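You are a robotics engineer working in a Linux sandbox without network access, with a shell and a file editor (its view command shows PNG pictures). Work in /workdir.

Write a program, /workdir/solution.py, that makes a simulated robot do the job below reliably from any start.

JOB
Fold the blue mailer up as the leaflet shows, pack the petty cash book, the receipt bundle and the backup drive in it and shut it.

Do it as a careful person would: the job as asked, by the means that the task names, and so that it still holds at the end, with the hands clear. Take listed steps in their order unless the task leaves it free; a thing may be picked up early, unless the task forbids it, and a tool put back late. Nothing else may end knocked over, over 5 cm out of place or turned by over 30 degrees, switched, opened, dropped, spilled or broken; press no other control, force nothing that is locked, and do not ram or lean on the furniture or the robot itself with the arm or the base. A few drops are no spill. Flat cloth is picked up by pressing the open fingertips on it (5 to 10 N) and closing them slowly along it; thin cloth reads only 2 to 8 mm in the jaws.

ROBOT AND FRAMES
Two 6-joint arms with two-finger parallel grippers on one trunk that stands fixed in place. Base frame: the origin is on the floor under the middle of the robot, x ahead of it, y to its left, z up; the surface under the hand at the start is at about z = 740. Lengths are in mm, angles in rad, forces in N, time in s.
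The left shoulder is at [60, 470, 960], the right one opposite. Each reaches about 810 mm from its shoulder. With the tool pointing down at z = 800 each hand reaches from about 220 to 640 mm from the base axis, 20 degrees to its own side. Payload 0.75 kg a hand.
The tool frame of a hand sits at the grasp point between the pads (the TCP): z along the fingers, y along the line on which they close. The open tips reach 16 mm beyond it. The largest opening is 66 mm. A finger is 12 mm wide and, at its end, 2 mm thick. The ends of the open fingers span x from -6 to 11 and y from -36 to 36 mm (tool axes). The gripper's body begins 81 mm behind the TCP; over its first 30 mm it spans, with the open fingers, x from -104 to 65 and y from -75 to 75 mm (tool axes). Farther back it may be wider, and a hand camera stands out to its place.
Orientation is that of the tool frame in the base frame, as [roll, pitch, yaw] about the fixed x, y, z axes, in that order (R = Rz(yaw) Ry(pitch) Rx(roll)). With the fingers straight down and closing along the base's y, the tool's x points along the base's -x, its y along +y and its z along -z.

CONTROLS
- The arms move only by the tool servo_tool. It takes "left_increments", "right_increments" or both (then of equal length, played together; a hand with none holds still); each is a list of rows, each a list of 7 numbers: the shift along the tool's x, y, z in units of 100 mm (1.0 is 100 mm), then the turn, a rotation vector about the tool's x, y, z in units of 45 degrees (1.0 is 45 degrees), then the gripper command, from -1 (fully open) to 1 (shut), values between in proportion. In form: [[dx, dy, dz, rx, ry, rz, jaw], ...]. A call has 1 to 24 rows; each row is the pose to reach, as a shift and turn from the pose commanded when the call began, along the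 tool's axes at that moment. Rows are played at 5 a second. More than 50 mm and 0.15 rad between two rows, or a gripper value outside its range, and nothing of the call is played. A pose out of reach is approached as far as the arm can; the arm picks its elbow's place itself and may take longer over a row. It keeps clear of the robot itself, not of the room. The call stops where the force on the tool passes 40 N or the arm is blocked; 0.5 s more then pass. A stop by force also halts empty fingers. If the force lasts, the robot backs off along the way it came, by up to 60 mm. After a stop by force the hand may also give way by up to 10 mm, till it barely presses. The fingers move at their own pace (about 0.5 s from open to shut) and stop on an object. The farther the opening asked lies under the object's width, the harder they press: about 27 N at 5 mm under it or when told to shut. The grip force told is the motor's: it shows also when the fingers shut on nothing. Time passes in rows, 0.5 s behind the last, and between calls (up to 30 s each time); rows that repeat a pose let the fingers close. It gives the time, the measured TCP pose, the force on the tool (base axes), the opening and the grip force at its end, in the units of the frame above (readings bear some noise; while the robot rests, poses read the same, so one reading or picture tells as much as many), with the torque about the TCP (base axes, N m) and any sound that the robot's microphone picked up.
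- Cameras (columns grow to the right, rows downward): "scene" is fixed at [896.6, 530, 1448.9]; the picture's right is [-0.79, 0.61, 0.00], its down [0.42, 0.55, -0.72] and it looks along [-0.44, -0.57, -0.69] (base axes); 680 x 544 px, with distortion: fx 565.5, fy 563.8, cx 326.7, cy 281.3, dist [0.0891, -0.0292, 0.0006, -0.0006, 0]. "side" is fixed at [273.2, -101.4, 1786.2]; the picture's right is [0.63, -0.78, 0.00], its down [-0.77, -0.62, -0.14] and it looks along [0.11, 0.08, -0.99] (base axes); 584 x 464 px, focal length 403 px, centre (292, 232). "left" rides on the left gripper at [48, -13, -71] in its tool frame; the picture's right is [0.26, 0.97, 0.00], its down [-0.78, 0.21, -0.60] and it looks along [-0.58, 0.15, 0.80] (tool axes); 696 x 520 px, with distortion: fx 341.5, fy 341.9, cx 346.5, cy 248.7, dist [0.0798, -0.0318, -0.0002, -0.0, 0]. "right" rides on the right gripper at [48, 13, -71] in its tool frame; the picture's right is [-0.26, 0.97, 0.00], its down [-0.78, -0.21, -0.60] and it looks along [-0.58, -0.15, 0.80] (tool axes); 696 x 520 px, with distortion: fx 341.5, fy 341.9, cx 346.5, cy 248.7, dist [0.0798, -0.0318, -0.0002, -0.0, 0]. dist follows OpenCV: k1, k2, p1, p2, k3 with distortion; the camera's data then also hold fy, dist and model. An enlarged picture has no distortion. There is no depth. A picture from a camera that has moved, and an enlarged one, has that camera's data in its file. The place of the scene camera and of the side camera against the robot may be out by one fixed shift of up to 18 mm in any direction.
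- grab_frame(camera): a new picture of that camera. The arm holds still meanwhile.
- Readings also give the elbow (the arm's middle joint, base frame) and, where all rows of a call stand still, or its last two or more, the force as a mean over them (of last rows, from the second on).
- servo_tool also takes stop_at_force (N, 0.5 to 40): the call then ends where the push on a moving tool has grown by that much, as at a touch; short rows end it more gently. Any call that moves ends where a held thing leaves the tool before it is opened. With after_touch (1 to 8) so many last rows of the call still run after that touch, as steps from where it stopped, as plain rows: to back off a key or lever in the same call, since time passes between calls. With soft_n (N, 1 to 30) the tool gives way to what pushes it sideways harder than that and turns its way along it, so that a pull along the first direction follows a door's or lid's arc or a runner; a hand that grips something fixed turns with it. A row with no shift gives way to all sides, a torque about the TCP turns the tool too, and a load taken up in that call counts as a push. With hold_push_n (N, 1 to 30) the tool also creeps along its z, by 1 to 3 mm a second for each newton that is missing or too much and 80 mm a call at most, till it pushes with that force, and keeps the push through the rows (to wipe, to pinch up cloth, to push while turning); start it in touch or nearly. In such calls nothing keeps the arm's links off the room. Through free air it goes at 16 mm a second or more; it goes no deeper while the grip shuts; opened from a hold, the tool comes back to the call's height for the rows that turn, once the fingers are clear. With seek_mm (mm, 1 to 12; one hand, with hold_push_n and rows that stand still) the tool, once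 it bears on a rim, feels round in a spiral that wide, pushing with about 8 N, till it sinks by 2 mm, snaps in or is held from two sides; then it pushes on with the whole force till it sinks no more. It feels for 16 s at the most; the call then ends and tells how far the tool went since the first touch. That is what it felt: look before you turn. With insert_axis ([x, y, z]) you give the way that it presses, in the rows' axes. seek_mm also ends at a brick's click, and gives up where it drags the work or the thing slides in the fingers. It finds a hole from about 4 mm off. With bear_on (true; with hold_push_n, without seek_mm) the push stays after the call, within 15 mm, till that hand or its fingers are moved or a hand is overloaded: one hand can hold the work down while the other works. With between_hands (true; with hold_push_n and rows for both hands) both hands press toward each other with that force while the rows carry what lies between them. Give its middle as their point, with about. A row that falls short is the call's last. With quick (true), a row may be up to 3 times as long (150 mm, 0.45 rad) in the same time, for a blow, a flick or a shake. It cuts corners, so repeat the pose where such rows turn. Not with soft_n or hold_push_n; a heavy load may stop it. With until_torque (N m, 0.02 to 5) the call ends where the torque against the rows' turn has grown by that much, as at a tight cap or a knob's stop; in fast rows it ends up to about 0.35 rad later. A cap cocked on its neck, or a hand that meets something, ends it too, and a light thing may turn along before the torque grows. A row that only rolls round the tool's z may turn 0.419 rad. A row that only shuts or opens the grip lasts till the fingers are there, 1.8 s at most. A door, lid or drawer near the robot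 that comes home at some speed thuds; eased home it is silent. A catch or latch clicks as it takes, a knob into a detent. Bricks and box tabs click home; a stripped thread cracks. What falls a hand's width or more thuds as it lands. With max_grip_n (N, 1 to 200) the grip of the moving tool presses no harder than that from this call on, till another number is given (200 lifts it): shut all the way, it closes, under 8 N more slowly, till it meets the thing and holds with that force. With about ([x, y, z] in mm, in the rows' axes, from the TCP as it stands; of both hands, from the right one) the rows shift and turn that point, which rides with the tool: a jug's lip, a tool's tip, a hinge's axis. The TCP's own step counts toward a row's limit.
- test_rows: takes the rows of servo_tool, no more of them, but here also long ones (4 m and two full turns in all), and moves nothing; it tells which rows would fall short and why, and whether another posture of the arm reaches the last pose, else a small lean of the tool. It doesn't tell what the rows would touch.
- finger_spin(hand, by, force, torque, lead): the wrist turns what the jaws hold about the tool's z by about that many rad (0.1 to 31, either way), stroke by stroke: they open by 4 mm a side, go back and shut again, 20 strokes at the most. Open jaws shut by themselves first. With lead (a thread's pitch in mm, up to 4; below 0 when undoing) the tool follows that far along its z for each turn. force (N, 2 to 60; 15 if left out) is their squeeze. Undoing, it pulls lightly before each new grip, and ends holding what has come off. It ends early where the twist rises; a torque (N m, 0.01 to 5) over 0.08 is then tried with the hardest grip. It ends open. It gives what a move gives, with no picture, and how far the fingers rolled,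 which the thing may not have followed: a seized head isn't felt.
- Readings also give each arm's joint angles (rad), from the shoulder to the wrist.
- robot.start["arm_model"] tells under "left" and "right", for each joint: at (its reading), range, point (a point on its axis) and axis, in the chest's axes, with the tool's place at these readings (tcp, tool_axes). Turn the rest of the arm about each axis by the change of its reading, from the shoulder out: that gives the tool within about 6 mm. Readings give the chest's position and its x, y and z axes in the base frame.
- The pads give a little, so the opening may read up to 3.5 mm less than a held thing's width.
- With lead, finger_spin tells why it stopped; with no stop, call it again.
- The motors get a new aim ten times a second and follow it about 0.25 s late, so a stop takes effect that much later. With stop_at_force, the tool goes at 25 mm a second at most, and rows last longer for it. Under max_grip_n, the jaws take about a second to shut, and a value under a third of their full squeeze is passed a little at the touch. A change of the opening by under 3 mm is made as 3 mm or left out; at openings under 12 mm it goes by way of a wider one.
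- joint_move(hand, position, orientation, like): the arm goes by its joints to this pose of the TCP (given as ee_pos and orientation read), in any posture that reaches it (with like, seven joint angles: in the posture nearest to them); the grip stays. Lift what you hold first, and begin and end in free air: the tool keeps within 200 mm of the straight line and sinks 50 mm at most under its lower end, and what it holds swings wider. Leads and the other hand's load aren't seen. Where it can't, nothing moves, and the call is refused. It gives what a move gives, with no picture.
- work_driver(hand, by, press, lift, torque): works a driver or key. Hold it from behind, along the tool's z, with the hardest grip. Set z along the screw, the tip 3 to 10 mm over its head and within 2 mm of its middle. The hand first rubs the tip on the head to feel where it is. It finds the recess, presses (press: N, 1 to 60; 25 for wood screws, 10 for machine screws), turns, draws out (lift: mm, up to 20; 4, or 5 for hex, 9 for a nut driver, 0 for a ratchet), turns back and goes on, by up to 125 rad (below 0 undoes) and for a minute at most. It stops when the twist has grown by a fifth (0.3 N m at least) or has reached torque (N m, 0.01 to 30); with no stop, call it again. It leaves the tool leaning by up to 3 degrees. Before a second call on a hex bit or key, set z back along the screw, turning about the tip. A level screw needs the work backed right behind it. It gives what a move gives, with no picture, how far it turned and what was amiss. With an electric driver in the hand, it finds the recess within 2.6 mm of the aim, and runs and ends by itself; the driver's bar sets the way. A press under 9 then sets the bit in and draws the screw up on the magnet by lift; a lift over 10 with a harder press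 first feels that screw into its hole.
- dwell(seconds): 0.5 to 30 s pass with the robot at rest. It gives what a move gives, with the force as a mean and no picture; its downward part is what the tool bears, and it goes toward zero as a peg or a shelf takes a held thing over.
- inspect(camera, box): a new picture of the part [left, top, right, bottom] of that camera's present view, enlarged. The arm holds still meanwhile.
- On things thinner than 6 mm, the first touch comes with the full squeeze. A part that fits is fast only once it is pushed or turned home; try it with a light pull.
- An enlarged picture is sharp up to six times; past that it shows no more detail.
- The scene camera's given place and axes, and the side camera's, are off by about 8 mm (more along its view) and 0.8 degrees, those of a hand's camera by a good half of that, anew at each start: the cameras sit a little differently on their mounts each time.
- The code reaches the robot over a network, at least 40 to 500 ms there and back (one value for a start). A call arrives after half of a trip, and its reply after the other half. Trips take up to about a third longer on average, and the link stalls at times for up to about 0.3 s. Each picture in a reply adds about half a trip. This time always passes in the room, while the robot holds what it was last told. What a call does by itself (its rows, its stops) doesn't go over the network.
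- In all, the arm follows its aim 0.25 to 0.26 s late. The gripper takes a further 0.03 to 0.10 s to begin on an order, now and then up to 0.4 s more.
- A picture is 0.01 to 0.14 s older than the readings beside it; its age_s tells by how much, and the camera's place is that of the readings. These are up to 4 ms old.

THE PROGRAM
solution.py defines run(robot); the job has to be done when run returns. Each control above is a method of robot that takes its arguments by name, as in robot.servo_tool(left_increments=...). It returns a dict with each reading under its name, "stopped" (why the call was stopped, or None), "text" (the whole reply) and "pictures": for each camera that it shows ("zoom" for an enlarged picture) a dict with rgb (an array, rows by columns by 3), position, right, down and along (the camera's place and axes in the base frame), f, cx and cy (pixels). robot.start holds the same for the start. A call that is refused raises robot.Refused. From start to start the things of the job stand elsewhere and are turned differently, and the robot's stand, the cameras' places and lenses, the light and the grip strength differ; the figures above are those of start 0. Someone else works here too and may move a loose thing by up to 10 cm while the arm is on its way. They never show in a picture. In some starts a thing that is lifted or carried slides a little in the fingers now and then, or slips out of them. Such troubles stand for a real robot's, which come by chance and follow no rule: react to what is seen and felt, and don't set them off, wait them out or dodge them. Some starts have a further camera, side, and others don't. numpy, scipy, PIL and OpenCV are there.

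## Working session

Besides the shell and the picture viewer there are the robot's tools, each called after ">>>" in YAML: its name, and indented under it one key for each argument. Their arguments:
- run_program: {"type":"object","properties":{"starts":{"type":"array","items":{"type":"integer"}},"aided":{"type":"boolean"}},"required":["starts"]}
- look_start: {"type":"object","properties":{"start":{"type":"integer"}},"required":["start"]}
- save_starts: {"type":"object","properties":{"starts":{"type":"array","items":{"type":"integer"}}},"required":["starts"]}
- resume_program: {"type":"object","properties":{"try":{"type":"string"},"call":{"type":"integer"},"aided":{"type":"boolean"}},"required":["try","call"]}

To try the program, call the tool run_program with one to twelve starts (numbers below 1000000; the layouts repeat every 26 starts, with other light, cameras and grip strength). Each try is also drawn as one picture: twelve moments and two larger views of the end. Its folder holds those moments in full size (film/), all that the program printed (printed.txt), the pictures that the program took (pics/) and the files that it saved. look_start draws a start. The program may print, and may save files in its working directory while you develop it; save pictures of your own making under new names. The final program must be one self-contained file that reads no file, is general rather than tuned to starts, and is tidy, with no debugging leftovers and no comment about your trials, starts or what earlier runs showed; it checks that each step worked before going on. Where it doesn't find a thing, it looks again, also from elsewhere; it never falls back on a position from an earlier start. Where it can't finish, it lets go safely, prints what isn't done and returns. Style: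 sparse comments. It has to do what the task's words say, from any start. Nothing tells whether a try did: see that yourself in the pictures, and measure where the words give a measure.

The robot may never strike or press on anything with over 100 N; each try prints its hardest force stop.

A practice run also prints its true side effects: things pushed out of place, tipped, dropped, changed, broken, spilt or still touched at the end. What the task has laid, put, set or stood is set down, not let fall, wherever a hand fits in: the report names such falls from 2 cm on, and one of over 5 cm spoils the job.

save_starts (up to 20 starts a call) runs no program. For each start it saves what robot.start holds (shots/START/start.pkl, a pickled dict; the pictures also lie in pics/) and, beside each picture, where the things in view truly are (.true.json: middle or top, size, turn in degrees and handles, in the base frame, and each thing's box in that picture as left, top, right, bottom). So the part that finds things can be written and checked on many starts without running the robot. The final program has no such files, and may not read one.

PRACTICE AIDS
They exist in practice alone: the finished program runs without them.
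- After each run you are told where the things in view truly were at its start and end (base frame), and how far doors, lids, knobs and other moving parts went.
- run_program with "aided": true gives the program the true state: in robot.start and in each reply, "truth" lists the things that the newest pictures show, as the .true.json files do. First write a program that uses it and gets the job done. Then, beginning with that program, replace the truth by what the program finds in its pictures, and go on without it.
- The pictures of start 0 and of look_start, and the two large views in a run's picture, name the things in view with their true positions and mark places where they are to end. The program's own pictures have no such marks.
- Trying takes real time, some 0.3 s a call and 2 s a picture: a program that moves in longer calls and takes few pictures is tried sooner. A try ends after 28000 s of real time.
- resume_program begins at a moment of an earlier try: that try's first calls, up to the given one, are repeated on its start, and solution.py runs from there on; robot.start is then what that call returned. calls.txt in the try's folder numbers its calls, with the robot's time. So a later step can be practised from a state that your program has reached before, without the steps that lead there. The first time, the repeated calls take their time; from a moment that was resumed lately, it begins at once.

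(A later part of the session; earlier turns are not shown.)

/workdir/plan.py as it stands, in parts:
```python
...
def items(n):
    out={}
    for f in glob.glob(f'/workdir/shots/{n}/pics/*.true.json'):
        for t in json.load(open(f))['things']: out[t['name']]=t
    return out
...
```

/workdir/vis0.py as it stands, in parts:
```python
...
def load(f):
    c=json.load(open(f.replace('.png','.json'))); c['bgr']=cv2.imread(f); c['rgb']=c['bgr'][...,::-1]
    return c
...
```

```bash
cd /workdir; cut -c1-190 runs/050_start18/trace.txt; cat sim2d.py s1.py
```

```text
== 0 making room
70 cal [311.8  86.5   8.6] gauge [-0.8 -2.3 -0.2] cams ['scene'] of ['scene', 'right', 'left', 'side']
MARK cal call 43
70 items #1 pics3 p[ 620 -179  174]e[-2 -3  0] z748 t0 r[ 481 -249  170]e[-1  1  0] z748 t0 b[647 284  18]e[-3 -5 -2] z748 t0 
97 items #2 pics3 p[ 621 -180  172]e[-1 -4 -4] z748 t0 r[ 286 -403  157]e[-3  2  0] z748 t0 b[433 480  37]e[-4 -4 -1] z748 t0 
121 items #3 pics3 p[ 437 -400  158]e[-4 -2  0] z748 t0 r[ 287 -404  157]e[-2  1  0] z748 t0 b[433 480  37]e[-4 -4 -1] z748 t0 
MARK 0 call 70
== 1 raising the front and back walls
121 obs [313 89 8.8]  #4
> sliding the blank into place 0
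145 obs [332 15 0.1]  #5
> lifting the back wall 7.5
> lifting a wing 0
157 obs [334 17 0.5]  #6
183   pried [335 18 -0.2] wingL=26 |l p[212 135  27] m[ 4 11 -5] F[-1  6 -4] w34 #7
196 obs [336 18 -0.4] wingL=9 #8
212 obs [336 19 -0.4]  #9 e.earFR-5 e.front+8
239   caught [336 18 -0.7] wingL=43 |l p[187 123  27] m[ 2 -1 -1] F[-2  2  2] w2 #10
255   top [334 19 0.7] back=105 wingL=6 |l p[ 23 134 114] m[ 4 -1  3] F[ 5 -4  8] w2 #11
277 obs [334 19 0.7] wingL=15 #12
> sliding the blank into place 0
296 obs [406 -3 -0.1]  #13
MARK pose2 call 160
> lifting the front wall 12
> lifting an ear 0
311 obs [409 -1 -0.2] back=49 #14
338   pried [409 -1 -0.1] earFL=48 |l p[-96 125  47] m[0 3 0] F[-2  6 -1] w48 #15
352 obs [409 -1 -0.1]  #16
364   caught [409 -1 -0.1] earFL=44 |l p[-102  133   27] m[ 1  1 -1] F[-2  3  6] w2 #17
376   top [409 -1 -0.1] front=63 earFL=56 |l p[-54 126  48] m[ 0  0 -1] F[-5  3  5] w2 #18
396 obs [409 -1 -0.2] front=35 #19 pics5
> flattening an ear -12
410   flat [409 -2 -0.1] front=23 earFL=-2 |l p[-100  152   19] m[1 0 1] F[ 2 -1  4] w0 #20
417 obs [409 -2 -0.2] front=27 #21
MARK frontstart call 222
> folding the front wall 155
443   front held [409 -2 -0.2] front=154 earFL=-54 earFR=-54 |l p[17 35 28] m[ 0 -3  1] F[-9  7  8] w66 #22
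462 obs [409 -2 -0.1] front=91 earFR=-28 #23
MARK front call 240
> folding the back wall 168
482 obs [411 0 -0.0] earFL=-27 #24
510   back held [406 1 1.6] back=145 earBL=-16 wingL=18 earBR=-21 |l p[11 84 43] m[17  0 20] F[13  0 24] w0 #25
520 obs [403 1 2.7] back=85 earBR=-9 #26
MARK 1 call 266
== 2 folding the ears in
> folding an ear 148
537 obs [403 1 2.7]  #27
559   earFL held [403 1 2.6] front=82 earBL=-6 earFL=146 |l p[-36  64  26] m[-1  1  1] F[ 4 -2 -5] w0 #28
568 obs [403 1 2.6] earFL=86 #29 e.lid-3
> folding an ear 148
589   earBL held [403 1 2.6] back=77 earBL=147 |l p[36 62 24] m[ 1 -1 -1] F[-3  3  2] w0 #30
598 obs [403 1 2.5] earBL=87 #31
> folding an ear 148
617 obs [403 1 2.7]  #32
639   earFR held [403 1 2.7] earFR=145 |r p[-36 -64  26] m[-1 -1  1] F[ 3  2 -4] w0 #33
647 obs [403 1 2.7] earFR=86 #34
> folding an ear 148
668   earBR held [403 1 2.6] earBR=147 |r p[ 35 -62  27] m[0 1 2] F[-1  0 -4] w0 #35
677 obs [403 1 2.7] earBR=87 #36
MARK 2 call 340
== 3 rolling the right side in
> rolling a side wall in 0
> squaring the walls -1
687   back held [409 5 6.7] TILT1 back=92 wingR=14 |r p[ 79 -98  66] m[  8 -14 -12] F[14 -3 -5] w0 #37
702   front nudged [410 6 7.3] front=85 back=86 |r p[-74 -50  58] m[-1  0  0] F[-5 -6  0] w0 #38
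710 obs [410 6 7.3]  #39
> lifting a side flap 0
740   pried [410 7 7.5] topR=20 innerR=39 |r p[ -11 -201   61] m[ 2 -5  3] F[-3 -6  1] w39 #40
753 obs [410 6 7.7]  #41 e.lid-2
MARK priedR call 380
778   roll [410 6 7.7] earBR=90 earFR=90 outerR=89 topR=96 innerR=64 |r p[ -22 -100   10] m[0 2 3] F[1 3 4] w44 #42
784   pinched [410 7 8.0] topR=68 innerR=112 |r p[ -21 -105   15] m[1 0 0] F[ 5  7 -3] w8 #43
789   rocked [410 7 8.0] topR=77 innerR=103 |r p[ -21 -106   14] m[ 1 -1  6] F[-10 -12  12] w9 #44
800   pressed [410 7 7.9] front=88 wingR=1 topR=95 innerR=85 |r p[  -5 -103   73] m[1 0 0] F[11 10 22] w0 ~heard: click, click #45
809 obs [410 7 7.9]  #46 e.earFR-10
MARK 3 call 412
== 4 rolling the left side in
> rolling a side wall in 0
> squaring the walls 1
837 obs [410 7 7.9]  #47
847   back held [410 7 7.8] back=91 |l p[74 85 76] m[ 3  1 -2] F[ 8 -3 -5] w0 #48
863   front nudged [410 7 7.9] front=91 |l p[-76  49  58] m[-3 -1  0] F[-8  7  2] w0 #49
870 obs [410 7 7.9]  #50 e.back+2 e.lid-3
> flattening a wing -18
880   wings [410 7 7.9]  |l p[ 48 135 154] m[ 1  0 -1] F[-3  4  0] w2 #51
889   wings held [410 7 7.9] wingL=-17 |l p[ 73 135 156] m[1 0 0] F[-5  1  0] w2 #52
898 obs [410 7 8.1]  #53 e.lid-3
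> lifting a side flap 0
926   pried [410 6 7.9] topL=36 innerL=17 |l p[-11 200  57] m[ 0  4 -1] F[-1  4 -3] w50 #54
939 obs [410 6 7.9]  #55
MARK priedL call 477
962   roll [410 6 8.0] earBL=90 earFL=90 outerL=89 topL=98 innerL=61 |l p[-22 100  10] m[ 0 -2  2] F[ 2 -1  4] w44 #56
968   pinched [410 5 7.8] topL=70 innerL=110 |l p[-22 106  14] m[ 0  1 -1] F[ 4 -5  0] w9 #57
973   rocked [410 5 7.8] topL=80 innerL=101 |l p[-22 106  13] m[0 1 5] F[-11  15  14] w9 ~heard: click, click #58
983   pressed [410 5 7.8] topL=95 innerL=85 |l p[ -6 103  73] m[-1  0  0] F[ 8 -8 24] w0 #59
992 obs [410 5 7.9]  #60 e.earFL-10 e.place[-0.2 -3.5 -0.3]
MARK 4 call 508
== 5 packing the petty cash book
> packing the petty cash book 0
1022   gripped [410 5 7.8] wingL=-2 |r p[ -22 -381    3] m[ 0  0 -1] F[1 0 9] w55 #61
    took p[ 437 -381  158]e[-2  0  0] z771 t0
1037   set [414 6 7.9]  |r p[ -7 -12   6] m[2 1 1] F[-5 -6  5] w55 #62
1046 obs [410 5 7.8]  #63
MARK 5 call 534
== 6 packing the receipt bundle
> packing the receipt bundle 0
1060   gripped [410 5 7.8]  |r p[-173 -386    2] m[ 0  0 -2] F[0 0 5] w55 #64
    took r[ 286 -404  157]e[-4  1  0] z774 t0
1073   set [410 5 7.8]  |r p[ -8 -12  24] m[1 0 4] F[ 4  6 15] w55 #65
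1083 obs [410 5 7.8]  #66
MARK 6 call 556
== 7 packing the backup drive
> packing the backup drive 0
1097   gripped [410 5 7.8]  |l p[ 87 475   4] m[1 1 0] F[0 0 3] w54 #67
    took b[434 482  37]e[-2 -2  0] z774 t0
1112   set [410 5 7.8]  |l p[-9 11 36] m[ 0 -1  2] F[-7  9  3] w54 #68
1121 obs [410 5 7.8]  #69
MARK 7 call 580
== 8 folding the wings
> turning the wings 0
1130   wings [411 6 7.2]  |l p[ 72 136 155] m[ 1 -1 -1] F[-7  6  0] w2 |r p[  68 -137  154] m[-1  0 -1] F[ 2 -2  5] w2 #70
1143   wings held [411 1 8.7] wingL=91 wingR=93 |l p[ 31  96 155] m[ 1  0 -1] F[-3  6 -1] w2 |r p[ 29 -97 154] m[-1 -1 -1] F[-3 -6  0] w2 #71
1154 obs [411 2 9.1] wingL=52 wingR=54 #72
MARK wings0 call 596
> folding the wings 157
1174   wings pinched [409 1 8.3] wingL=158 wingR=157 |l p[ 60  53 147] m[ 0  0 -3] F[-4  3  1] w22 |r p[ 60 -54 148] m[ 1 -1 -1] F[-5 -3  1] w23 #73
1184 obs [409 1 8.6] wingL=94 wingR=90 #74
MARK 8 call 608
== 9 shutting the lid
> folding the tuck flap 100
1200 obs [409 1 8.6]  #75
1208   tuck gripped [409 1 8.6]  |l p[ 67  50 243] m[-1  0 -3] F[ 3 -1  7] w2 #76
1222   tuck held [409 1 8.4] tuck=99 |l p[ 25  49 193] m[ 1 -1  0] F[-3  5  4] w2 |r p[   3 -102   77] m[3 2 1] F[ 0  0 15] w64 #77
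1232 obs [409 1 8.3] tuck=57 #78 e.lid+2
MARK tuck call 636
> shutting the lid 12
1250   tuck over [409 1 8.3] lid=57 tuck=106 |l p[-31   2 112] m[-4 -4 -1] F[-2 -4  5] w50 |r p[   3 -102   77] m[3 2 1] F[-1  1 15] w64 #79
1255   tuck in [409 1 8.3] lid=72 tuck=102 |l p[-35   4  86] m[-5 -2  0] F[-3 -2  5] w58 |r p[   3 -102   77] m[3 2 1] F[-1  0 14] w64 #80
1264   down [409 1 8.3] lid=91 tuck=89 |l p[-65   5  71] m[1 0 1] F[ 0 -2  3] w65 |r p[   3 -102   77] m[3 2 1] F[ 0  0 15] w64 #81
1273   pressed [409 1 8.3]  |l p[-66   5  68] m[ 0  0 -2] F[ 3 -3 15] w65 #82
1280 obs [409 1 8.3]  #83 e.front-2 e.wingL-46 e.lid-4
MARK 9 call 667
DONE t=1289 helped 0
import numpy as np, cv2
from scipy.optimize import minimize
R2=lambda a:np.array([[np.cos(a),-np.sin(a)],[np.sin(a),np.cos(a)]])
def ccw(P):
    P=np.array(P,float); return P if cv2.contourArea(P.astype(np.float32),True)>0 else P[::-1]
def depth(poly,P):
    e=np.roll(poly,-1,0)-poly; n=np.c_[e[:,1],-e[:,0]]; n/=np.linalg.norm(n,axis=1)[:,None]
    d=P@n.T-(n*poly).sum(1); i=d.argmax(1); return -d[np.arange(len(P)),i],n[i]
class Chain:
    def __init__(s,origin,a0,lengths,k,q,mu,hi=None,static=()):
        s.o,s.a0,s.L,s.k,s.mu=np.array(origin,float),np.radians(a0),lengths,np.array(k)*1000.,mu
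        s.q=np.radians(q); s.rest=s.q.copy(); s.hi=np.radians(hi if hi is not None else [999]*len(q)); s.static=[ccw(p) for p in static]; s.F=np.zeros(2)
    def rects(s,q):
        p,a,out=s.o,s.a0,[]
        for L,x in zip(s.L,q):
            a=a+x; R=R2(a); out.append(np.array([[0,-1.4],[L,-1.4],[L,1.4],[0,1.4]])@R.T+p); p=p+R[:,0]*L
        return out
    def contacts(s,q,polys):
        C=[]
        for i,r in enumerate(s.rects(q)):
            for j,P in enumerate(polys):
                d,n=depth(P,r)
                C+=[(i,j,r[m],n[m],d[m]) for m in np.flatnonzero(d>-1.0)]
                d,n=depth(r,P)
                C+=[(i,j,P[m],-n[m],d[m]) for m in np.flatnonzero(d>-1.0)]
        return C
    def jac(s,q,i,p):
        J=np.zeros((2,len(q)))
        for m,r in enumerate(s.rects(q)[:i+1]):
            d=p-(r[0]+r[3])/2; J[:,m]=(-d[1],d[0])
        return J
    def step(s,old,new,dt):
        old,new=old+s.static,new+s.static; C=s.contacts(s.q,old); rows=[]
        for i,j,p,n,d in C:
            A=np.linalg.lstsq(np.c_[old[j],np.ones(len(old[j]))],new[j],rcond=None)[0]; v=np.r_[p,1]@A-p
            J=s.jac(s.q,i,p); t=np.array([-n[1],n[0]]); rows.append((d+n@v,-n@J,-t@v,t@J,s.mu if j<len(old)-len(s.static) else 0.4,n,t,j))
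        x=np.zeros(len(s.q)); K=15.
        if rows: d0,Jn,t0,Jt,mu=[np.array([r[k] for r in rows]) for k in range(5)]
        else: d0=t0=mu=np.zeros(0); Jn=Jt=np.zeros((0,len(x)))
        N=K*np.maximum(np.array([c[4] for c in C]),0) if C else d0; damp=s.k*0.03/dt
        for it in range(6):
            def f(x):
                e=s.q+x-s.rest; d=np.maximum(d0+Jn@x,0); t=t0+Jt@x; r=np.sqrt(t*t+1e-4); h=np.maximum(s.q+x-s.hi,0)
                return (0.5*(s.k*e*e+damp*x*x+5e4*h*h).sum()+0.5*K*d@d+(mu*N*r).sum(), s.k*e+damp*x+5e4*h+K*d@Jn+(mu*N*t/r)@Jt)
            x=minimize(f,x,jac=True,method='BFGS',options={'gtol':1e-2,'maxiter':40}).x; N=0.5*N+0.5*K*np.maximum(d0+Jn@x,0)
        x=x*min(1,0.03/(np.abs(x).max()+1e-9)); s.q=s.q+x; s.N=N.sum()
        th=np.radians(11); up=np.minimum(0.6*s.q,s.q-th*0.9); dn=s.q+th
        s.rest+=dt/2.5*(np.maximum(up-s.rest,0)-np.maximum(s.rest-dn,0))
def hand(tip,axis,gap,kind='y'):
    """tip = inner corner of the finger on the right of `axis`... both fingers and the rail"""
    z=np.array([np.cos(np.radians(axis)),np.sin(np.radians(axis))]); y=np.array([-z[1],z[0]]); c=np.array(tip)-y*gap/2
    T=lambda P:ccw([c+y*a+z*b for a,b in P]); g=gap/2
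    if kind=='x': return [T([(-5.3,0),(5.3,0),(30,-60),(25,-91),(-25,-91),(-30,-60)])]
    F=[(g,0),(g+2,0),(g+20,-36),(g+22,-60),(g+22,-91),(g+3.5,-91),(g+2.5,-36)]
    return [T(F),T([(-a,b) for a,b in F]),T([(-75,-92),(75,-92),(75,-113),(-75,-113)])]
def play(ch,way,make,x0,speed=20,name='tmp/m.png',log=True):
    ims=[]; way=np.array(way,float)
    for a,b in zip(way,way[1:]):
        n=int(max(np.abs(b-a).max()*1.3/0.5,8)); dt=0.5/speed
        for i in range(n): ch.step(make(a+(b-a)*i/n),make(a+(b-a)*(i+1)/n),dt)
        if log: print(b,np.degrees(ch.q).round(),'rest',np.degrees(ch.rest).round(),'N',round(ch.N,1))
        im=np.full((200,260,3),255,np.uint8); D=lambda P:np.c_[P[:,0]-x0,195-P[:,1]].round().astype(np.int32)
        for P in make(b)+ch.static: cv2.fillPoly(im,[D(P)],(90,90,90))
        for P in ch.rects(ch.q): cv2.fillPoly(im,[D(P)],(200,80,0))
        ims.append(im)
    while len(ims)%6: ims.append(im*0)
    cv2.imwrite(name,np.vstack([np.hstack(ims[i:i+6]) for i in range(0,len(ims),6)]))
from sim2d import *
import sys
def make0(e):
    def make(p):
        t=np.radians(p[2]); lower=p[:2]+e+p[3]*np.array([np.cos(t),-np.sin(t)])
        return hand(lower,-90-p[2],p[3])
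    return make
def trial(g,mu,e,way,name,log):
    ch=Chain((108.3,1.4),0,[69,6.9,67.3],[.23]*3,[0,g/2,g/2],mu,hi=[90.5,92,92],static=[[(0,0),(400,0),(400,-30),(0,-30)]])
    ez=3+67*np.sin(np.radians(g)); ev=184+67*np.cos(np.radians(g)); z=max(ez-15,4)
    W=[(ev+16,z,50,0),(ev,z,50,0)]+way
    cross=[]; st=ch.step
    def step(*a):
        st(*a); r=ch.rects(ch.q)[2]; tip=(r[1]+r[2])/2
        if tip[0]<106.4 and not cross: cross.append(round(tip[1]))
    ch.step=step
    play(ch,W,make0(np.array(e,float)),40,name=name,log=log); print(g,mu,e,np.degrees(ch.q).round(),'cross z',cross)
way=[(222,40,50,0),(198,66,50,0),(170,88,48,0),(140,101,44,20),(112,104,38,52),(88,100,34,62),(68,86,24,56),(58,68,12,56),(60,52,4,52),(70,38,0,42),(86,29,0,25),(100,26,0,10)]
trial(28,0.8,(0,0),way,'tmp/m.png',True)
for g,mu,e in((18,1.1,(3,3)),(18,0.6,(-3,-3)),(35,0.5,(3,-3)),(35,1.1,(-3,3))): trial(g,mu,e,way,'tmp/a.png',False)
```

```bash
cd /workdir; for n in 11 12; do echo "#### $n"; awk '/== 1/{p=1} p' runs/050_start$n/trace.txt | grep -v '^MARK' | cut -c1-170; done
```

```text
#### 11
== 1 raising the front and back walls
111 obs [298 -14 10.7]  #4
> sliding the blank into place 0
131 obs [328 13 2.0]  #5
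> lifting the back wall 7.5
> lifting a wing 0
141 obs [331 15 2.5]  #6
164   pried [333 16 1.4] wingL=24 |l p[211 134  26] m[ 2 10 -7] F[ 0  4 -4] w36 #7
176 obs [333 17 1.3] wingL=10 #8
190 obs [333 17 1.2]  #9
215   caught [333 17 1.0] wingL=41 |l p[189 124  26] m[ 4  0 -2] F[-2  3  6] w2 #10
229   top [330 18 2.6] back=105 wingL=5 |l p[ 21 136 116] m[2 1 5] F[-1  4 12] w2 #11
250 obs [331 17 2.4] wingL=14 #12
> sliding the blank into place 0
267 obs [409 -1 -1.7]  #13
> lifting the front wall 12
> lifting an ear 0
280 obs [410 1 -1.6] back=49 #14
306   pried [410 0 -1.7] earFL=47 |l p[-97 125  48] m[-1  3  0] F[-2  6  0] w50 #15
318 obs [410 0 -1.7]  #16
330   caught [410 0 -1.7]  |l p[-103  133   27] m[ 0  1 -2] F[-5  8  8] w2 #17
340   top [410 -0 -1.7] front=63 earFL=56 |l p[-56 126  50] m[-2  0  1] F[-7  3  4] w2 #18
349 obs [410 -0 -1.8] front=34 #19
> flattening an ear -12
363   flat [409 -0 -1.7] front=20 earFL=-1 |l p[-102  152   18] m[0 0 0] F[ 2 -2  4] w0 #20
369 obs [409 -0 -1.7] front=27 #21
> folding the front wall 155
393   front held [410 -1 -1.9] front=156 earFL=-62 earFR=-62 |l p[17 35 27] m[ 0 -3 -1] F[-10   6   7] w66 #22
405 obs [410 -1 -2.0] front=92 earFR=-33 #23
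> folding the back wall 168
425 obs [412 1 -1.9]  #24
448   back held [401 3 1.8] back=142 earBL=-9 earBR=-13 |l p[ 8 84 44] m[15 -1 20] F[14  1 23] w0 #25
458 obs [398 3 2.6] back=82 earBR=-1 #26
> folding the back wall 172
479   back held [397 3 2.9] back=148 earBL=-22 earFL=-32 earBR=-28 |l p[ 9 78 45] m[17 -5 27] F[ 8  2 31] w0 #27
488 obs [395 4 3.7] back=87 earBR=-13 #28
== 2 folding the ears in
> folding an ear 148
503 obs [395 4 3.7]  #29
524   earFL held [395 4 3.8] front=85 earBL=-10 earFL=148 |l p[-35  62  25] m[ 0 -1  0] F[-2  4  2] w0 #30
532 obs [395 4 3.8] earFL=88 #31 e.lid-2
> folding an ear 148
552   earBL held [395 4 3.8] back=79 earBL=148 |l p[36 62 26] m[ 2 -2  1] F[-3  2  3] w0 #32
560 obs [395 4 3.8] earBL=88 #33
> folding an ear 148
577 obs [396 3 3.8]  #34
597   earFR held [396 3 3.8] earFR=143 |r p[-33 -62  28] m[1 2 3] F[ 0  0 -2] w0 #35
604 obs [396 3 3.8] earFR=85 #36
> folding an ear 148
625   earBR held [396 3 3.8] earBR=148 |r p[ 36 -62  24] m[ 1  2 -1] F[-2 -2  3] w0 #37
633 obs [395 3 3.9] earBR=87 #38
== 3 rolling the right side in
> rolling a side wall in 0
> squaring the walls -1
642   back held [398 6 5.6] back=92 lid=7 wingR=12 |r p[ 74 -88  76] m[ 3 -4 -2] F[12  3 -6] w0 #39
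656   front nudged [398 6 5.6] front=88 back=88 lid=2 |r p[-76 -51  58] m[-3 -1  0] F[-6 -6  2] w0 #40
663 obs [398 6 5.6]  #41
> lifting a side flap 0
690   pried [398 6 5.6] wingR=1 topR=40 innerR=17 |r p[ -11 -201   58] m[ 1 -5  1] F[-1 -5 -2] w39 #42
702 obs [398 6 5.5]  #43
724   roll [397 6 5.6] earFR=90 outerR=89 topR=98 innerR=62 |r p[-24 -99  11] m[-2  3  3] F[1 3 4] w44 #44
730   pinched [398 8 5.8] topR=67 innerR=113 |r p[ -22 -103   14] m[-1  2 -1] F[ 7 11 -4] w9 #45
733   rocked [398 7 5.6] earBR=90 topR=76 innerR=104 |r p[ -24 -104   13] m[-2  1  5] F[-10 -12  13] w9 #46
743   pressed [398 7 5.6] topR=87 innerR=92 |r p[  -6 -102   74] m[-1  1  1] F[11 11 21] w0 ~heard: click, click #47
751 obs [398 7 5.7]  #48 e.earFR-6
== 4 rolling the left side in
> rolling a side wall in 0
> squaring the walls 1
783 obs [398 7 5.6]  #49
792   back held [398 7 5.6] wingL=19 |l p[74 86 74] m[ 2  2 -4] F[ 9 -2 -4] w0 #50
806   front nudged [397 7 5.5] front=91 |l p[-77  50  58] m[-4 -1  0] F[-6  7  2] w0 #51
813 obs [397 7 5.8]  #52
> flattening a wing -18
821   wings [397 7 5.6] wingL=16 |l p[ 51 135 154] m[ 0  0 -1] F[-6  6  1] w2 #53
830   wings held [397 7 5.6] wingL=-18 |l p[ 73 134 156] m[-1 -1  0] F[-5  1  0] w2 #54
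837 obs [397 7 5.4]  #55
> lifting a side flap 0
863   pried [397 5 5.3] topL=12 innerL=47 |l p[-11 200  61] m[0 4 2] F[-3  7  2] w41 #56
875 obs [397 5 5.2]  #57
897   roll [397 5 5.3] outerL=90 topL=14 innerL=139 |l p[-21  98  12] m[ 1 -4  4] F[ 2 -3  4] w45 #58
904   pinched [396 5 5.5] topL=58 innerL=122 |l p[-23 106  14] m[-1  1 -1] F[ 6 -8 -5] w8 ^row 4 (left hand): the held thing left the tool; the comman #59
908   rocked [398 3 4.5] topL=61 innerL=119 |l p[-19 106  14] m[3 1 6] F[-5 13  1] w9 #60
917   pressed [398 3 4.5] outerL=49 topL=34 innerL=86 |l p[ -6 105  74] m[-2  2  1] F[ 6 -6 15] w0 #61
926 obs [398 4 4.6]  #62 e.earFL+6 e.lid+3
> rolling a side wall in 1
TROUBLE rolling a side wall in stopped in row 3 (left hand): the force on the tool passed its limit at 40 N (the readings are from after the stop); the commanded pose is 
952   trouble [399 3 4.4] earBL=105 outerL=77 topL=44 innerL=74 |l p[-19  81  77] m[0 0 0] F[ 1 -5  7] w55 |r p[-12 -55   3] m[0 0 0] F[-2 -1  4] w0 ^row 3 (left hand): t
972 obs [399 3 4.5] earBL=88 wingL=-2 outerL=52 topL=33 #64
> rolling a side wall in 2
996 obs [399 4 4.2]  #65 e.lid+3
TROUBLE rolling a side wall in stopped in row 7 (left hand): the force on the tool passed its limit at 41 N (the readings are from after the stop); the commanded pose is 
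1011   trouble [399 4 4.2] outerL=90 topL=93 innerL=54 |l p[-22  76  70] m[0 0 0] F[-3  2  8] w47 |r p[-13 -56   3] m[0 0 0] F[ 0 -2  3] w0 ^row 7 (left hand): the force 
1030 obs [402 1 5.3] outerL=52 topL=44 innerL=72 #67
> rolling a side wall in 3
1053 obs [402 1 5.2]  #68
TROUBLE rolling a side wall in stopped in row 4 (left hand): the force on the tool passed its limit at 40 N (the readings are from after the stop); the commanded pose is 
1069   trouble [402 1 5.3] earBL=94 outerL=84 topL=66 innerL=61 |l p[-20  78  75] m[0 0 0] F[ 2 -7  6] w53 |r p[-13 -54   3] m[0 0 0] F[-2 -2  4] w0 ^row 4 (left hand): t
1089 obs [402 1 5.3] earBL=88 outerL=52 topL=52 #70
FAIL rolling the left side in t=1089 Failed rolling a side wall in did not succeed <lambda>:1737 fold_side:1535 see_to:1827 see_to:1160
1089   failed [402 1 5.3]  |l p[-47 285 191] m[0 0 1] F[ 6 -3  0] w66 |r p[ -46 -286  191] m[1 0 1] F[ 7  4 -1] w66 #71
#### 12
== 1 raising the front and back walls
95 obs [281 16 -13.2]  #4
> sliding the blank into place 0
114 obs [326 6 4.6]  #5
> lifting the back wall 7.5
> lifting a wing 0
123 obs [329 8 4.9]  #6
145   pried [329 8 4.5]  |l p[208 123  32] m[0 0 3] F[ 1  0 -2] w20 #7
156 obs [329 8 4.5]  #8
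> lifting a wing 1
177   pried [330 10 3.8] wingL=25 |l p[211 132  25] m[ 2  9 -5] F[-1  4 -4] w37 #9
187 obs [330 10 3.8] wingL=10 #10
200 obs [331 11 3.7]  #11
225   caught [332 10 3.0] wingL=43 |l p[186 123  30] m[ 1 -1  2] F[-6  1 -1] w2 #12
238   top [329 11 4.6] back=104 wingL=6 |l p[ 23 137 112] m[3 2 1] F[1 3 6] w2 #13
254 obs [331 10 3.6] wingL=16 #14
> sliding the blank into place 0
270 obs [405 -5 -2.9]  #15
> lifting the front wall 12
> lifting an ear 0
282 obs [407 -2 -2.8] back=48 #16
305   pried [406 -3 -2.7] earFL=46 |l p[-96 125  46] m[1 3 0] F[-2  6 -2] w45 #17
316 obs [406 -3 -2.7]  #18
329   caught [406 -3 -2.8] earFL=43 |l p[-103  132   27] m[ 0 -1 -1] F[-5  5  9] w2 #19
338   top [406 -3 -2.8] front=63 earFL=56 |l p[-55 127  46] m[-1  0 -3] F[-6  1  1] w2 #20
346 obs [406 -3 -2.9] front=34 #21
> flattening an ear -12
358   flat [406 -3 -2.8] front=22 earFL=-2 |l p[-102  152   18] m[-1 -1  1] F[ 2 -1  3] w0 #22
363 obs [406 -3 -2.8] front=26 #23
> folding the front wall 155
385   front held [407 -4 -3.2] front=153 earFL=-50 earFR=-50 |l p[16 35 28] m[-2 -3  0] F[-12   7   8] w66 #24
396 obs [407 -4 -3.2] front=89 earFR=-25 #25
> folding the back wall 168
414 obs [410 -2 -3.1]  #26
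436   back held [407 -1 -2.2] back=147 earBL=-22 earFL=-22 wingL=19 earBR=-27 |l p[ 4 79 43] m[11 -5 20] F[ 7  0 25] w0 #27
447 obs [407 -1 -2.1] back=86 earBR=-12 #28 pics5
== 2 folding the ears in
> folding an ear 148
461 obs [408 -0 -2.2]  #29
480   earFL held [408 -0 -2.2] front=81 earBL=-10 earFL=142 |l p[-34  64  26] m[0 0 1] F[ 4 -2 -5] w0 #30
486 obs [408 -0 -2.2] earFL=83 #31
> folding an ear 148
504   earBL held [408 -0 -2.2] back=77 earBL=147 |l p[36 63 25] m[ 2 -1  0] F[-3  3  2] w0 #32
511 obs [408 -0 -2.2] earBL=86 #33
> folding an ear 148
526 obs [409 -1 -2.0]  #34
545   earFR held [409 -1 -2.0] earFR=146 |r p[-34 -62  27] m[0 2 2] F[ 0 -2  0] w0 #35
551 obs [409 -1 -2.0] earFR=86 #36
> folding an ear 148
570   earBR held [408 -0 -2.0] earBR=148 |r p[ 37 -63  28] m[2 1 3] F[ 0  1 -4] w0 #37
577 obs [408 -1 -2.1] earBR=87 #38
== 3 rolling the right side in
> rolling a side wall in 0
> squaring the walls -1
585   back held [417 5 3.0] TILT1 back=92 wingR=18 |r p[ 80 -97  66] m[  8 -13 -12] F[ 13  -3 -10] w0 #39
597   front nudged [419 7 4.7] back=87 |r p[-74 -52  57] m[-1 -2 -1] F[-5 -7  1] w0 #40
604 obs [419 7 4.7]  #41
> lifting a side flap 0
628   pried [419 8 4.8] wingR=5 topR=21 innerR=37 |r p[ -11 -201   58] m[ 1 -5  1] F[-2 -4 -2] w42 #42
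638 obs [419 8 4.8]  #43 e.lid-2
658   roll [419 8 4.8] front=84 earBR=90 earFR=90 outerR=89 topR=90 innerR=68 |r p[-23 -98  11] m[-1  4  3] F[1 2 4] w44 #44
662   pinched [420 8 5.2] topR=68 innerR=112 |r p[ -22 -106   13] m[ 0 -1 -2] F[ 7  7 -4] w9 #45
665   rocked [419 8 5.0] topR=78 innerR=102 |r p[ -23 -107   12] m[-1 -2  4] F[-11 -14  11] w9 #46
673   pressed [419 8 4.8] topR=84 innerR=96 |r p[  -6 -102   73] m[-1  1  0] F[ 7  7 17] w0 ~heard: click, click #47
680 obs [419 8 4.9] front=88 #48 e.earFR-10
== 4 rolling the left side in
> rolling a side wall in 0
> squaring the walls 1
708 obs [419 8 5.1]  #49
716   back held [419 8 4.9] back=91 |l p[72 85 76] m[ 1  1 -2] F[ 9 -2 -5] w0 #50
728   front nudged [419 8 4.8] front=91 |l p[-77  49  58] m[-4 -1  0] F[-6  8  1] w0 #51
734 obs [419 8 4.8]  #52
> flattening a wing -18
742   wings [419 8 4.8]  |l p[ 50 135 156] m[1 0 0] F[-4  4  0] w2 #53
750   wings held [419 8 4.8] wingL=-17 |l p[ 74 136 156] m[0 1 0] F[-6  2  0] w2 #54
755 obs [419 8 4.8]  #55
> lifting a side flap 0
779   pried [419 6 4.6] topL=19 innerL=39 |l p[-10 199  57] m[2 3 1] F[-2  4 -2] w41 #56
790 obs [419 6 4.6]  #57
810   roll [419 6 4.4] earBL=90 earFL=90 outerL=90 topL=22 innerL=136 |l p[-23 100  10] m[-1 -3  2] F[ 1 -3  3] w44 #58
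815   pinched [419 5 4.2] topL=58 innerL=122 |l p[-23 104  13] m[-1 -1 -2] F[ 7 -9 -4] w8 #59
818   rocked [419 5 4.2] topL=61 innerL=119 |l p[-23 104  13] m[-1 -1  5] F[-10  13  10] w9 #60
825   pressed [419 5 4.2] earFL=86 outerL=49 topL=33 innerL=86 |l p[ -5 102  73] m[ 0 -1  0] F[  8 -10  28] w0 #61
832 obs [419 5 4.2]  #62 e.earFL+7 e.earBL+5
> rolling a side wall in 1
TROUBLE rolling a side wall in stopped in row 8 (left hand): the force on the tool passed its limit at 50 N (the readings are from after the stop); the commanded pose is 
859   trouble [419 5 4.2] earFL=90 outerL=90 topL=93 innerL=56 |l p[-22  72  65] m[0 0 0] F[-10  -2  38] w45 |r p[-13 -53   2] m[0 0 0] F[-2 -2  4] w0 ^row 8 (left hand):
919 obs [421 4 4.5] earFL=86 wingL=-2 outerL=52 topL=45 innerL=71 #64 pics8
> rolling a side wall in 2
954 obs [421 4 4.5]  #65
TROUBLE rolling a side wall in stopped in row 4 (left hand): the force on the tool passed its limit at 40 N (the readings are from after the stop); the commanded pose is 
968   trouble [421 4 4.2] earBL=95 outerL=79 topL=84 innerL=25 |l p[-19  84  74] m[0 0 0] F[-2  2  7] w52 |r p[-14 -55   3] m[0 0 0] F[-1 -3  6] w0 ^row 4 (left hand): th
1003 obs [422 4 4.5] outerL=51 topL=52 innerL=45 #67 pics6
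> rolling a side wall in 3
1031 obs [422 5 4.2] earBL=88 #68 e.lid+3
TROUBLE rolling a side wall in stopped in row 4 (left hand): the force on the tool passed its limit at 40 N (the readings are from after the stop); the commanded pose is 
1045   trouble [422 4 3.9] earBL=95 outerL=81 topL=84 innerL=26 |l p[-20  83  75] m[0 0 0] F[ 0 -2  8] w53 |r p[-14 -55   3] m[0 0 0] F[ 0 -2  6] w0 ^row 4 (left hand): t
1062 obs [423 4 4.0] outerL=51 topL=54 innerL=43 #70
FAIL rolling the left side in t=1062 Failed rolling a side wall in did not succeed <lambda>:1737 fold_side:1535 see_to:1827 see_to:1160
1062   failed [423 4 4.0]  |l p[-48 286 191] m[0 0 1] F[ 6 -2  0] w64 |r p[ -44 -285  192] m[2 0 2] F[ 8  2 -1] w66 #71
```

```bash
cd /workdir; for n in 19 26 29; do echo "#### $n"; awk '/lifting the front wall/{p=1} p' runs/050_start$n/trace.txt | grep -v '^MARK' | cut -c1-250 | head -32; done
```

```text
#### 19
> lifting the front wall 12
> lifting an ear 0
302 obs [404 0 0.7] back=48 #16
326   pried [404 -1 0.9] earFL=52 |l p[-97 127  51] m[-1  5  3] F[-3  7  3] w35 #17
338 obs [404 -1 0.9]  #18
TROUBLE lifting the front wall stopped in row 3 (left hand): the force on the tool passed its limit at 51 N (the readings are from after the stop); the commanded pose is now the mea start_front_wall:1350 catch:1296 go:608
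346   trouble [404 -0 0.8] earFL=27 |l p[-118  173   27] m[0 0 0] F[ 1 -1  1] w66 |r p[ 21 -42   5] m[0 0 0] F[-2 -2  4] w0 ^row 3 (left hand): the force on the tool passed its limit a #19
368 obs [404 -1 0.8]  #20
> lifting the front wall 20
380 obs [406 2 0.8]  #21
391   caught [406 2 0.8] earFL=44 |l p[-103  132   27] m[ 0  0 -1] F[-4  3  4] w2 #22
401   top [406 2 0.7] front=62 earFL=56 |l p[-56 126  47] m[-2  0 -2] F[-8  0  1] w2 #23
410 obs [406 2 0.6] front=34 #24
> flattening an ear -12
423   flat [406 2 0.7] front=20 earFL=-1 |l p[-101  152   18] m[1 0 0] F[ 1 -1  3] w0 #25
429 obs [406 2 0.6] front=26 #26
> folding the front wall 155
TROUBLE folding the front wall stopped in row 23 (right hand): the force on the tool passed its limit at 40 N (the readings are from after the stop); the commanded pose is now the m crease_front_wall:1386 go:608 move:605
444   trouble [438 -2 -4.1] front=78 earFL=8 |l p[-10  37  45] m[0 0 0] F[ 6 -7 -1] w66 |r p[ 22 -40   6] m[0 0 0] F[-2 -1  0] w0 ^row 23 (right hand): the force on the tool passed its limit #27
477 obs [439 -1 -4.6]  #28 pics8
> folding the front wall 160
491 obs [441 1 -4.7] front=61 #29
514   front held [442 -0 -5.2] front=159 earFL=-71 earFR=-71 |l p[20 35 25] m[ 0 -3  2] F[-12   6   8] w66 #30
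526 obs [442 -0 -5.1] front=94 earFR=-39 #31
> folding the back wall 168
545 obs [445 2 -5.1]  #32
TROUBLE folding the back wall the left arm cannot reach [601. 217. 846.] crease_back_wall:1413 push_back_wall:1400 swing:614
545   trouble [445 2 -5.1]  |l p[ 45 285 190] m[2 1 0] F[-4  0 -1] w66 |r p[ -17 -162    6] m[4 0 5] F[-3 -2 29] w0 #33
561 obs [445 2 -5.1] earFL=-39 #34
> folding the back wall 172
571 obs [448 5 -5.0]  #35
TROUBLE folding the back wall the left arm cannot reach [604. 220. 846.] crease_back_wall:1413 push_back_wall:1400 swing:614
#### 26
> lifting the front wall 12
> lifting an ear 0
280 obs [403 -6 -2.5] back=49 #14 e.innerR+5
305   pried [403 -7 -2.4] earFL=45 |l p[-95 127  45] m[ 1  4 -2] F[-1  6 -2] w45 #15
317 obs [403 -7 -2.4]  #16 e.innerR+5
331   caught [403 -7 -2.4]  |l p[-103  132   28] m[ 0  0 -1] F[-6 11 10] w2 #17
342   top [403 -7 -2.4] front=62 earFL=56 |l p[-54 126  49] m[0 0 0] F[-8  3  4] w2 #18
351 obs [403 -7 -2.5] front=34 #19 e.innerR+6
> flattening an ear -12
364   flat [403 -7 -2.4] front=22 earFL=-2 |l p[-101  152   18] m[ 1 -1  1] F[ 1 -1  3] w0 #20
370 obs [403 -7 -2.5] front=26 #21 e.innerR+6
> folding the front wall 155
TROUBLE folding the front wall stopped in row 24 (right hand): the force on the tool passed its limit at 40 N (the readings are from after the stop); the commanded pose is now the m crease_front_wall:1386 go:608 move:605
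386   trouble [435 -11 -6.9] front=79 earFL=8 |l p[-7 36 44] m[0 0 0] F[ 6 -8  0] w66 |r p[ 21 -40   7] m[0 0 0] F[0 0 0] w0 ^row 24 (right hand): the force on the tool passed its limit #22
409 obs [437 -10 -7.7]  #23
> folding the front wall 160
423 obs [439 -9 -7.8] front=62 #24
445   front held [439 -10 -8.1] front=158 earFL=-66 earFR=-66 |l p[21 35 25] m[ 1 -3  1] F[-12   8   7] w66 #25
457 obs [439 -10 -8.1] front=93 earFR=-36 #26
> folding the back wall 168
477 obs [443 -7 -7.8]  #27
TROUBLE folding the back wall the left arm cannot reach [605. 209. 846.] crease_back_wall:1413 push_back_wall:1400 swing:614
477   trouble [443 -7 -7.9]  |l p[ 46 283 189] m[ 1  1 -1] F[-4  0  0] w66 |r p[ -18 -162    8] m[5 0 7] F[-3 -2 27] w0 #28
494 obs [442 -7 -7.9] earFL=-36 #29
> folding the back wall 172
504 obs [446 -4 -7.7]  #30
TROUBLE folding the back wall the left arm cannot reach [608. 213. 845.] crease_back_wall:1413 push_back_wall:1400 swing:614
504   trouble [446 -4 -7.7]  |l p[-51 282 191] m[-2  0  1] F[ 4 -2 -1] w66 |r p[ -20 -162    8] m[5 1 7] F[-3  0 26] w0 #31
522 obs [445 -5 -7.8]  #32
> folding the back wall 175
531 obs [449 -2 -7.6]  #33
TROUBLE folding the back wall the left arm cannot reach [611. 215. 845.] crease_back_wall:1413 push_back_wall:1400 swing:614
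#### 29
> lifting the front wall 12
> lifting an ear 0
814 obs [400 1 -0.5] back=49 #49
840   pried [400 1 -0.3] earFL=10 |l p[-95 123  50] m[1 0 1] F[-1  1 -4] w21 #50
851 obs [400 1 -0.2]  #51
> lifting an ear 1
876   pried [400 1 -0.3] earFL=70 |l p[-95 124  48] m[1 1 0] F[0 1 0] w6 #52
888 obs [400 1 -0.2]  #53
TROUBLE lifting the front wall stopped in row 8 (left hand): the force on the tool passed its limit at 40 N (the readings are from after the stop); the commanded pose is now the mea start_front_wall:1350 catch:1296 go:608
897   trouble [400 1 -0.3] earFL=39 |l p[-103  144   27] m[0 0 0] F[-1  2  5] w66 |r p[ 21 -41   4] m[0 0 0] F[-1  0  5] w0 ^row 8 (left hand): the force on the tool passed its limit a #54
919 obs [400 1 -0.2]  #55
> lifting the front wall 20
932 obs [402 3 -0.2]  #56
946   caught [402 3 -0.2] earFL=43 |l p[-102  132   28] m[1 0 0] F[-4  5  6] w2 #57
956   top [402 2 -0.3] front=62 earFL=56 |l p[-55 125  50] m[-1 -1  1] F[-8  2  4] w2 #58
973 obs [401 2 -0.3] front=34 #59 pics6
> flattening an ear -12
986   flat [401 2 -0.3] front=20 earFL=-1 |l p[-101  152   18] m[1 0 0] F[ 2 -2  4] w0 #60
992 obs [401 2 -0.3] front=26 #61
> folding the front wall 155
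TROUBLE folding the front wall stopped in row 24 (right hand): the force on the tool passed its limit at 40 N (the readings are from after the stop); the commanded pose is now the m crease_front_wall:1386 go:608 move:605
1008   trouble [433 -1 -4.8] front=79 earFL=10 |l p[-9 35 45] m[0 0 0] F[ 4 -7  0] w66 |r p[ 22 -40   5] m[0 0 0] F[0 2 0] w0 ^row 24 (right hand): the force on the tool passed its limit #62
1040 obs [435 -1 -5.4]  #63 pics8
> folding the front wall 160
1054 obs [436 1 -5.5] front=61 #64
1077   front held [438 0 -6.0] front=159 earFL=-70 earFR=-70 |l p[21 33 26] m[ 1 -5  3] F[-8  3  8] w66 #65
1089 obs [438 0 -6.0] front=93 earFR=-38 #66
> folding the back wall 168
1109 obs [440 2 -5.9]  #67 e.wingL-5
TROUBLE folding the back wall the left arm cannot reach [601. 216. 846.] crease_back_wall:1413 push_back_wall:1400 swing:614
1109   trouble [440 2 -5.9]  |l p[ 45 285 189] m[ 1  1 -1] F[-2  0  0] w66 |r p[ -20 -161    5] m[4 1 4] F[ 1  3 23] w0 #68
1126 obs [440 2 -5.9] earFL=-37 #69
```

```bash
cd /workdir; cat > tmp/q.py <<'E'
import pickle,sys,numpy as np
np.set_printoptions(suppress=True,precision=1,linewidth=200)
for n,ob in ((19,26),(26,21),(29,61),(12,23),(18,21),(11,21)):
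    log=pickle.load(open(f'runs/050_start{n}/log.pkl','rb')); obs=pickle.load(open(f'runs/050_start{n}/obs.pkl','rb'))
    a=obs[ob]['calls'][1]; b=obs[ob+1]['calls'][0]
    print('##',n,obs[ob]['place'])
    for i in range(a,b):
        name,k,r,_,_=log[i]
        if 'right_force' in r: print(i,name,{q:len(v) for q,v in k.items() if 'incr' in q},'R',np.array(r['right_ee_pos']),np.array(r['right_force']),'L',np.array(r['left_ee_pos']),np.array(r['left_force']),(r['stopped'] or '')[:40])
    if n==19: print(log[b-1][2]['text'][:900])
E
python3 tmp/q.py
```

```text
## 19 [405.8   1.5   0.6]
297 servo_tool {'left_increments': 24} R [433.5 -50.6 762.8] [ 2.5  2.5 23.3] L [332.8 101.1 855. ] [-3.2  5.3  1.4] 
298 servo_tool {'left_increments': 3} R [433.5 -50.6 762.8] [ 2.4  1.7 24.8] L [309.3  57.1 838.2] [-2.5  5.3  1.3] 
299 servo_tool {'left_increments': 4} R [433.5 -50.6 762.8] [ 1.6  1.4 24.1] L [310.9  57.  778.5] [ 0.8 -0.1  2.6] 
300 servo_tool {'left_increments': 24} R [433.3 -50.5 764.1] [-1.5 -1.4  0.4] L [401.7  52.9 803.5] [ 5.7 -6.7 -1.2] stopped in row 23 (right hand): the forc
time: 444.2
left_ee_pos: [401.7, 52.9, 803.5]
left_orientation: [3.075, -0.283, -1.468]
left_force: [5.7, -6.7, -1.2]
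left_moment: [0.12, 0.09, -0.02]
left_gripper_width: 65.8
left_finger_force: 0.9
left_joint angles: [0.801, 0.721, 0.0, 1.379, 0.297, 0.881, 2.293]
left_elbow: [229.1, 295.8, 1145.8]
right_ee_pos: [433.3, -50.5, 764.1]
right_orientation: [-3.06, -0.426, 1.389]
right_force: [-1.5, -1.4, 0.4]
right_moment: [-0.01, -0.01, 0.0]
right_gripper_width: 0.0
right_finger_force: 0.0
right_joint angles: [0.731, 0.82, 0.0, 1.377, 0.504, 0.714, 2.119]
right_elbow: [253.0, -296.9, 1121.0]
left joints allow a turn about the tool's z of: [5.236, -0.698]
chest position: [0.0, 0.0, 960.0]
chest axes: [[1.0, 0.0, 0.0001], [0.0, 1.0, 0.0], [-0.0001, 0.0, 1.0]]
stops so far: 2, the hardest at 51 N
stopped in row 23 (right hand): the force on the tool passed its limit at 40 N (the readings are 
## 26 [403.3  -6.7  -2.5]
254 servo_tool {'left_increments': 24} R [419.2 -59.1 754.7] [-0.7  0.1 27.6] L [327.9  86.8 852.4] [-4.4  6.2  0.6] 
255 servo_tool {'left_increments': 3} R [419.2 -59.1 754.7] [ 0.3  0.6 27. ] L [300.8  40.6 838.4] [-3.2  7.2  1.6] 
256 servo_tool {'left_increments': 4} R [419.2 -59.1 754.7] [-0.8  0.1 27.3] L [298.3  38.1 777.3] [1.1 0.1 2.3] 
257 servo_tool {'left_increments': 24} R [419.3 -58.4 755.3] [-0.4  0.   0.1] L [395.2  33.5 797.5] [ 5.6 -8.1  0.2] stopped in row 24 (right hand): the forc
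## 29 [401.4   2.2  -0.3]
681 servo_tool {'left_increments': 24} R [425.1 -49.9 760.6] [ 1.8  3.  23.1] L [327.9 100.8 849.8] [-3.1  4.7  0.7] 
682 servo_tool {'left_increments': 3} R [425.1 -49.9 760.6] [ 2.9  2.9 23.3] L [302.9  54.5 833.4] [-3.3  5.4  0.8] 
683 servo_tool {'left_increments': 4} R [425.  -49.8 760.6] [ 2.8  3.  22.8] L [300.2  52.8 772.5] [ 0.8 -1.4  2.9] 
684 servo_tool {'left_increments': 24} R [424.9 -49.8 761.5] [0.1 1.5 0.1] L [392.3  49.2 795.1] [ 4.  -6.7 -0.1] stopped in row 24 (right hand): the forc
## 12 [406.1  -3.   -2.8]
267 servo_tool {'left_increments': 24} R [428.2 -54.3 760.5] [ 2.3  2.9 22.8] L [333.9  94.8 857.4] [-3.1  4.7  0.8] 
268 servo_tool {'left_increments': 3} R [428.2 -54.3 760.5] [ 3.   2.7 23.5] L [308.3  50.5 841.4] [-3.   5.   0.7] 
269 servo_tool {'left_increments': 4} R [428.2 -54.3 760.5] [ 2.8  2.4 23.1] L [308.   50.3 780.8] [ 1.4 -0.8  3.4] 
270 servo_tool {'left_increments': 24} R [428.3 -54.7 760.6] [ 2.8  2.3 22.9] L [414.8  41.1 800.9] [-11.3   9.9   4.8] 
271 servo_tool {'left_increments': 2} R [428.5 -55.  760.6] [ 3.7  2.2 23.3] L [420.8  40.2 794.7] [-14.9  12.4  11.7] 
272 servo_tool {'left_increments': 1} R [428.6 -55.1 760.5] [ 2.7  1.9 23.2] L [424.   39.7 791.1] [-16.2  12.4  13. ] 
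273 dwell {} R [428.6 -55.1 760.6] [ 1.7  0.7 23.6] L [425.9  39.8 787.5] [-12.4   7.1   7.5] 
## 18 [408.6  -1.8  -0.2]
223 servo_tool {'left_increments': 24} R [428.7 -51.3 759.9] [ 0.5  1.7 24.4] L [331.8  86.7 853. ] [-3.   4.9  0.1] 
224 servo_tool {'left_increments': 3} R [428.7 -51.3 759.9] [ 0.8  1.6 24.3] L [304.2  40.5 838.1] [-2.8  5.1  1.2] 
225 servo_tool {'left_increments': 5} R [428.7 -51.3 759.9] [ 0.6  0.7 25.3] L [301.3  40.8 776. ] [-1.1  3.   2.4] 
226 servo_tool {'left_increments': 24} R [428.8 -51.8 760. ] [ 1.2  1.2 25.8] L [412.7  37.  795.4] [-8.6  7.7  5.9] 
227 servo_tool {'left_increments': 2} R [428.9 -51.9 760. ] [ 2.7  4.4 24.2] L [418.4  36.7 788.6] [-13.8  12.   13.7] 
228 servo_tool {'left_increments': 1} R [428.9 -51.9 759.9] [ 2.4  2.2 24.3] L [421.2  36.8 784.6] [-14.1  10.9  14.1] 
229 dwell {} R [428.9 -51.9 760. ] [ 1.4  1.2 25.8] L [423.3  37.  780.7] [-9.4  6.6  7.9] 
## 11 [409.5  -0.1  -1.7]
246 servo_tool {'left_increments': 24} R [435.4 -52.5 762.4] [ 3.   2.  23.4] L [335.9  90.4 852. ] [-3.5  4.3  0.6] 
247 servo_tool {'left_increments': 3} R [435.4 -52.5 762.4] [ 2.2  2.1 23.8] L [308.5  45.4 836.6] [-3.1  6.5  1.5] 
248 servo_tool {'left_increments': 5} R [435.4 -52.5 762.4] [ 1.7  1.1 23.5] L [306.   44.5 776.3] [-0.6 -1.7  2.2] 
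249 servo_tool {'left_increments': 24} R [435.5 -52.9 762.3] [ 2.6  1.1 23.7] L [415.6  39.5 794. ] [-10.5   9.5   6.3] 
250 servo_tool {'left_increments': 2} R [435.4 -52.7 762.4] [ 2.9  3.6 22.8] L [421.1  38.7 787.3] [-14.5  14.6  12.6] 
251 servo_tool {'left_increments': 1} R [435.5 -52.8 762.5] [ 3.2  1.8 20.3] L [424.4  38.9 783.5] [-15.9  13.   15.6] 
252 dwell {} R [435.4 -52.8 762.5] [ 2.7  0.3 23.9] L [427.1  39.  778.1] [-9.9  6.5  7. ] 
```

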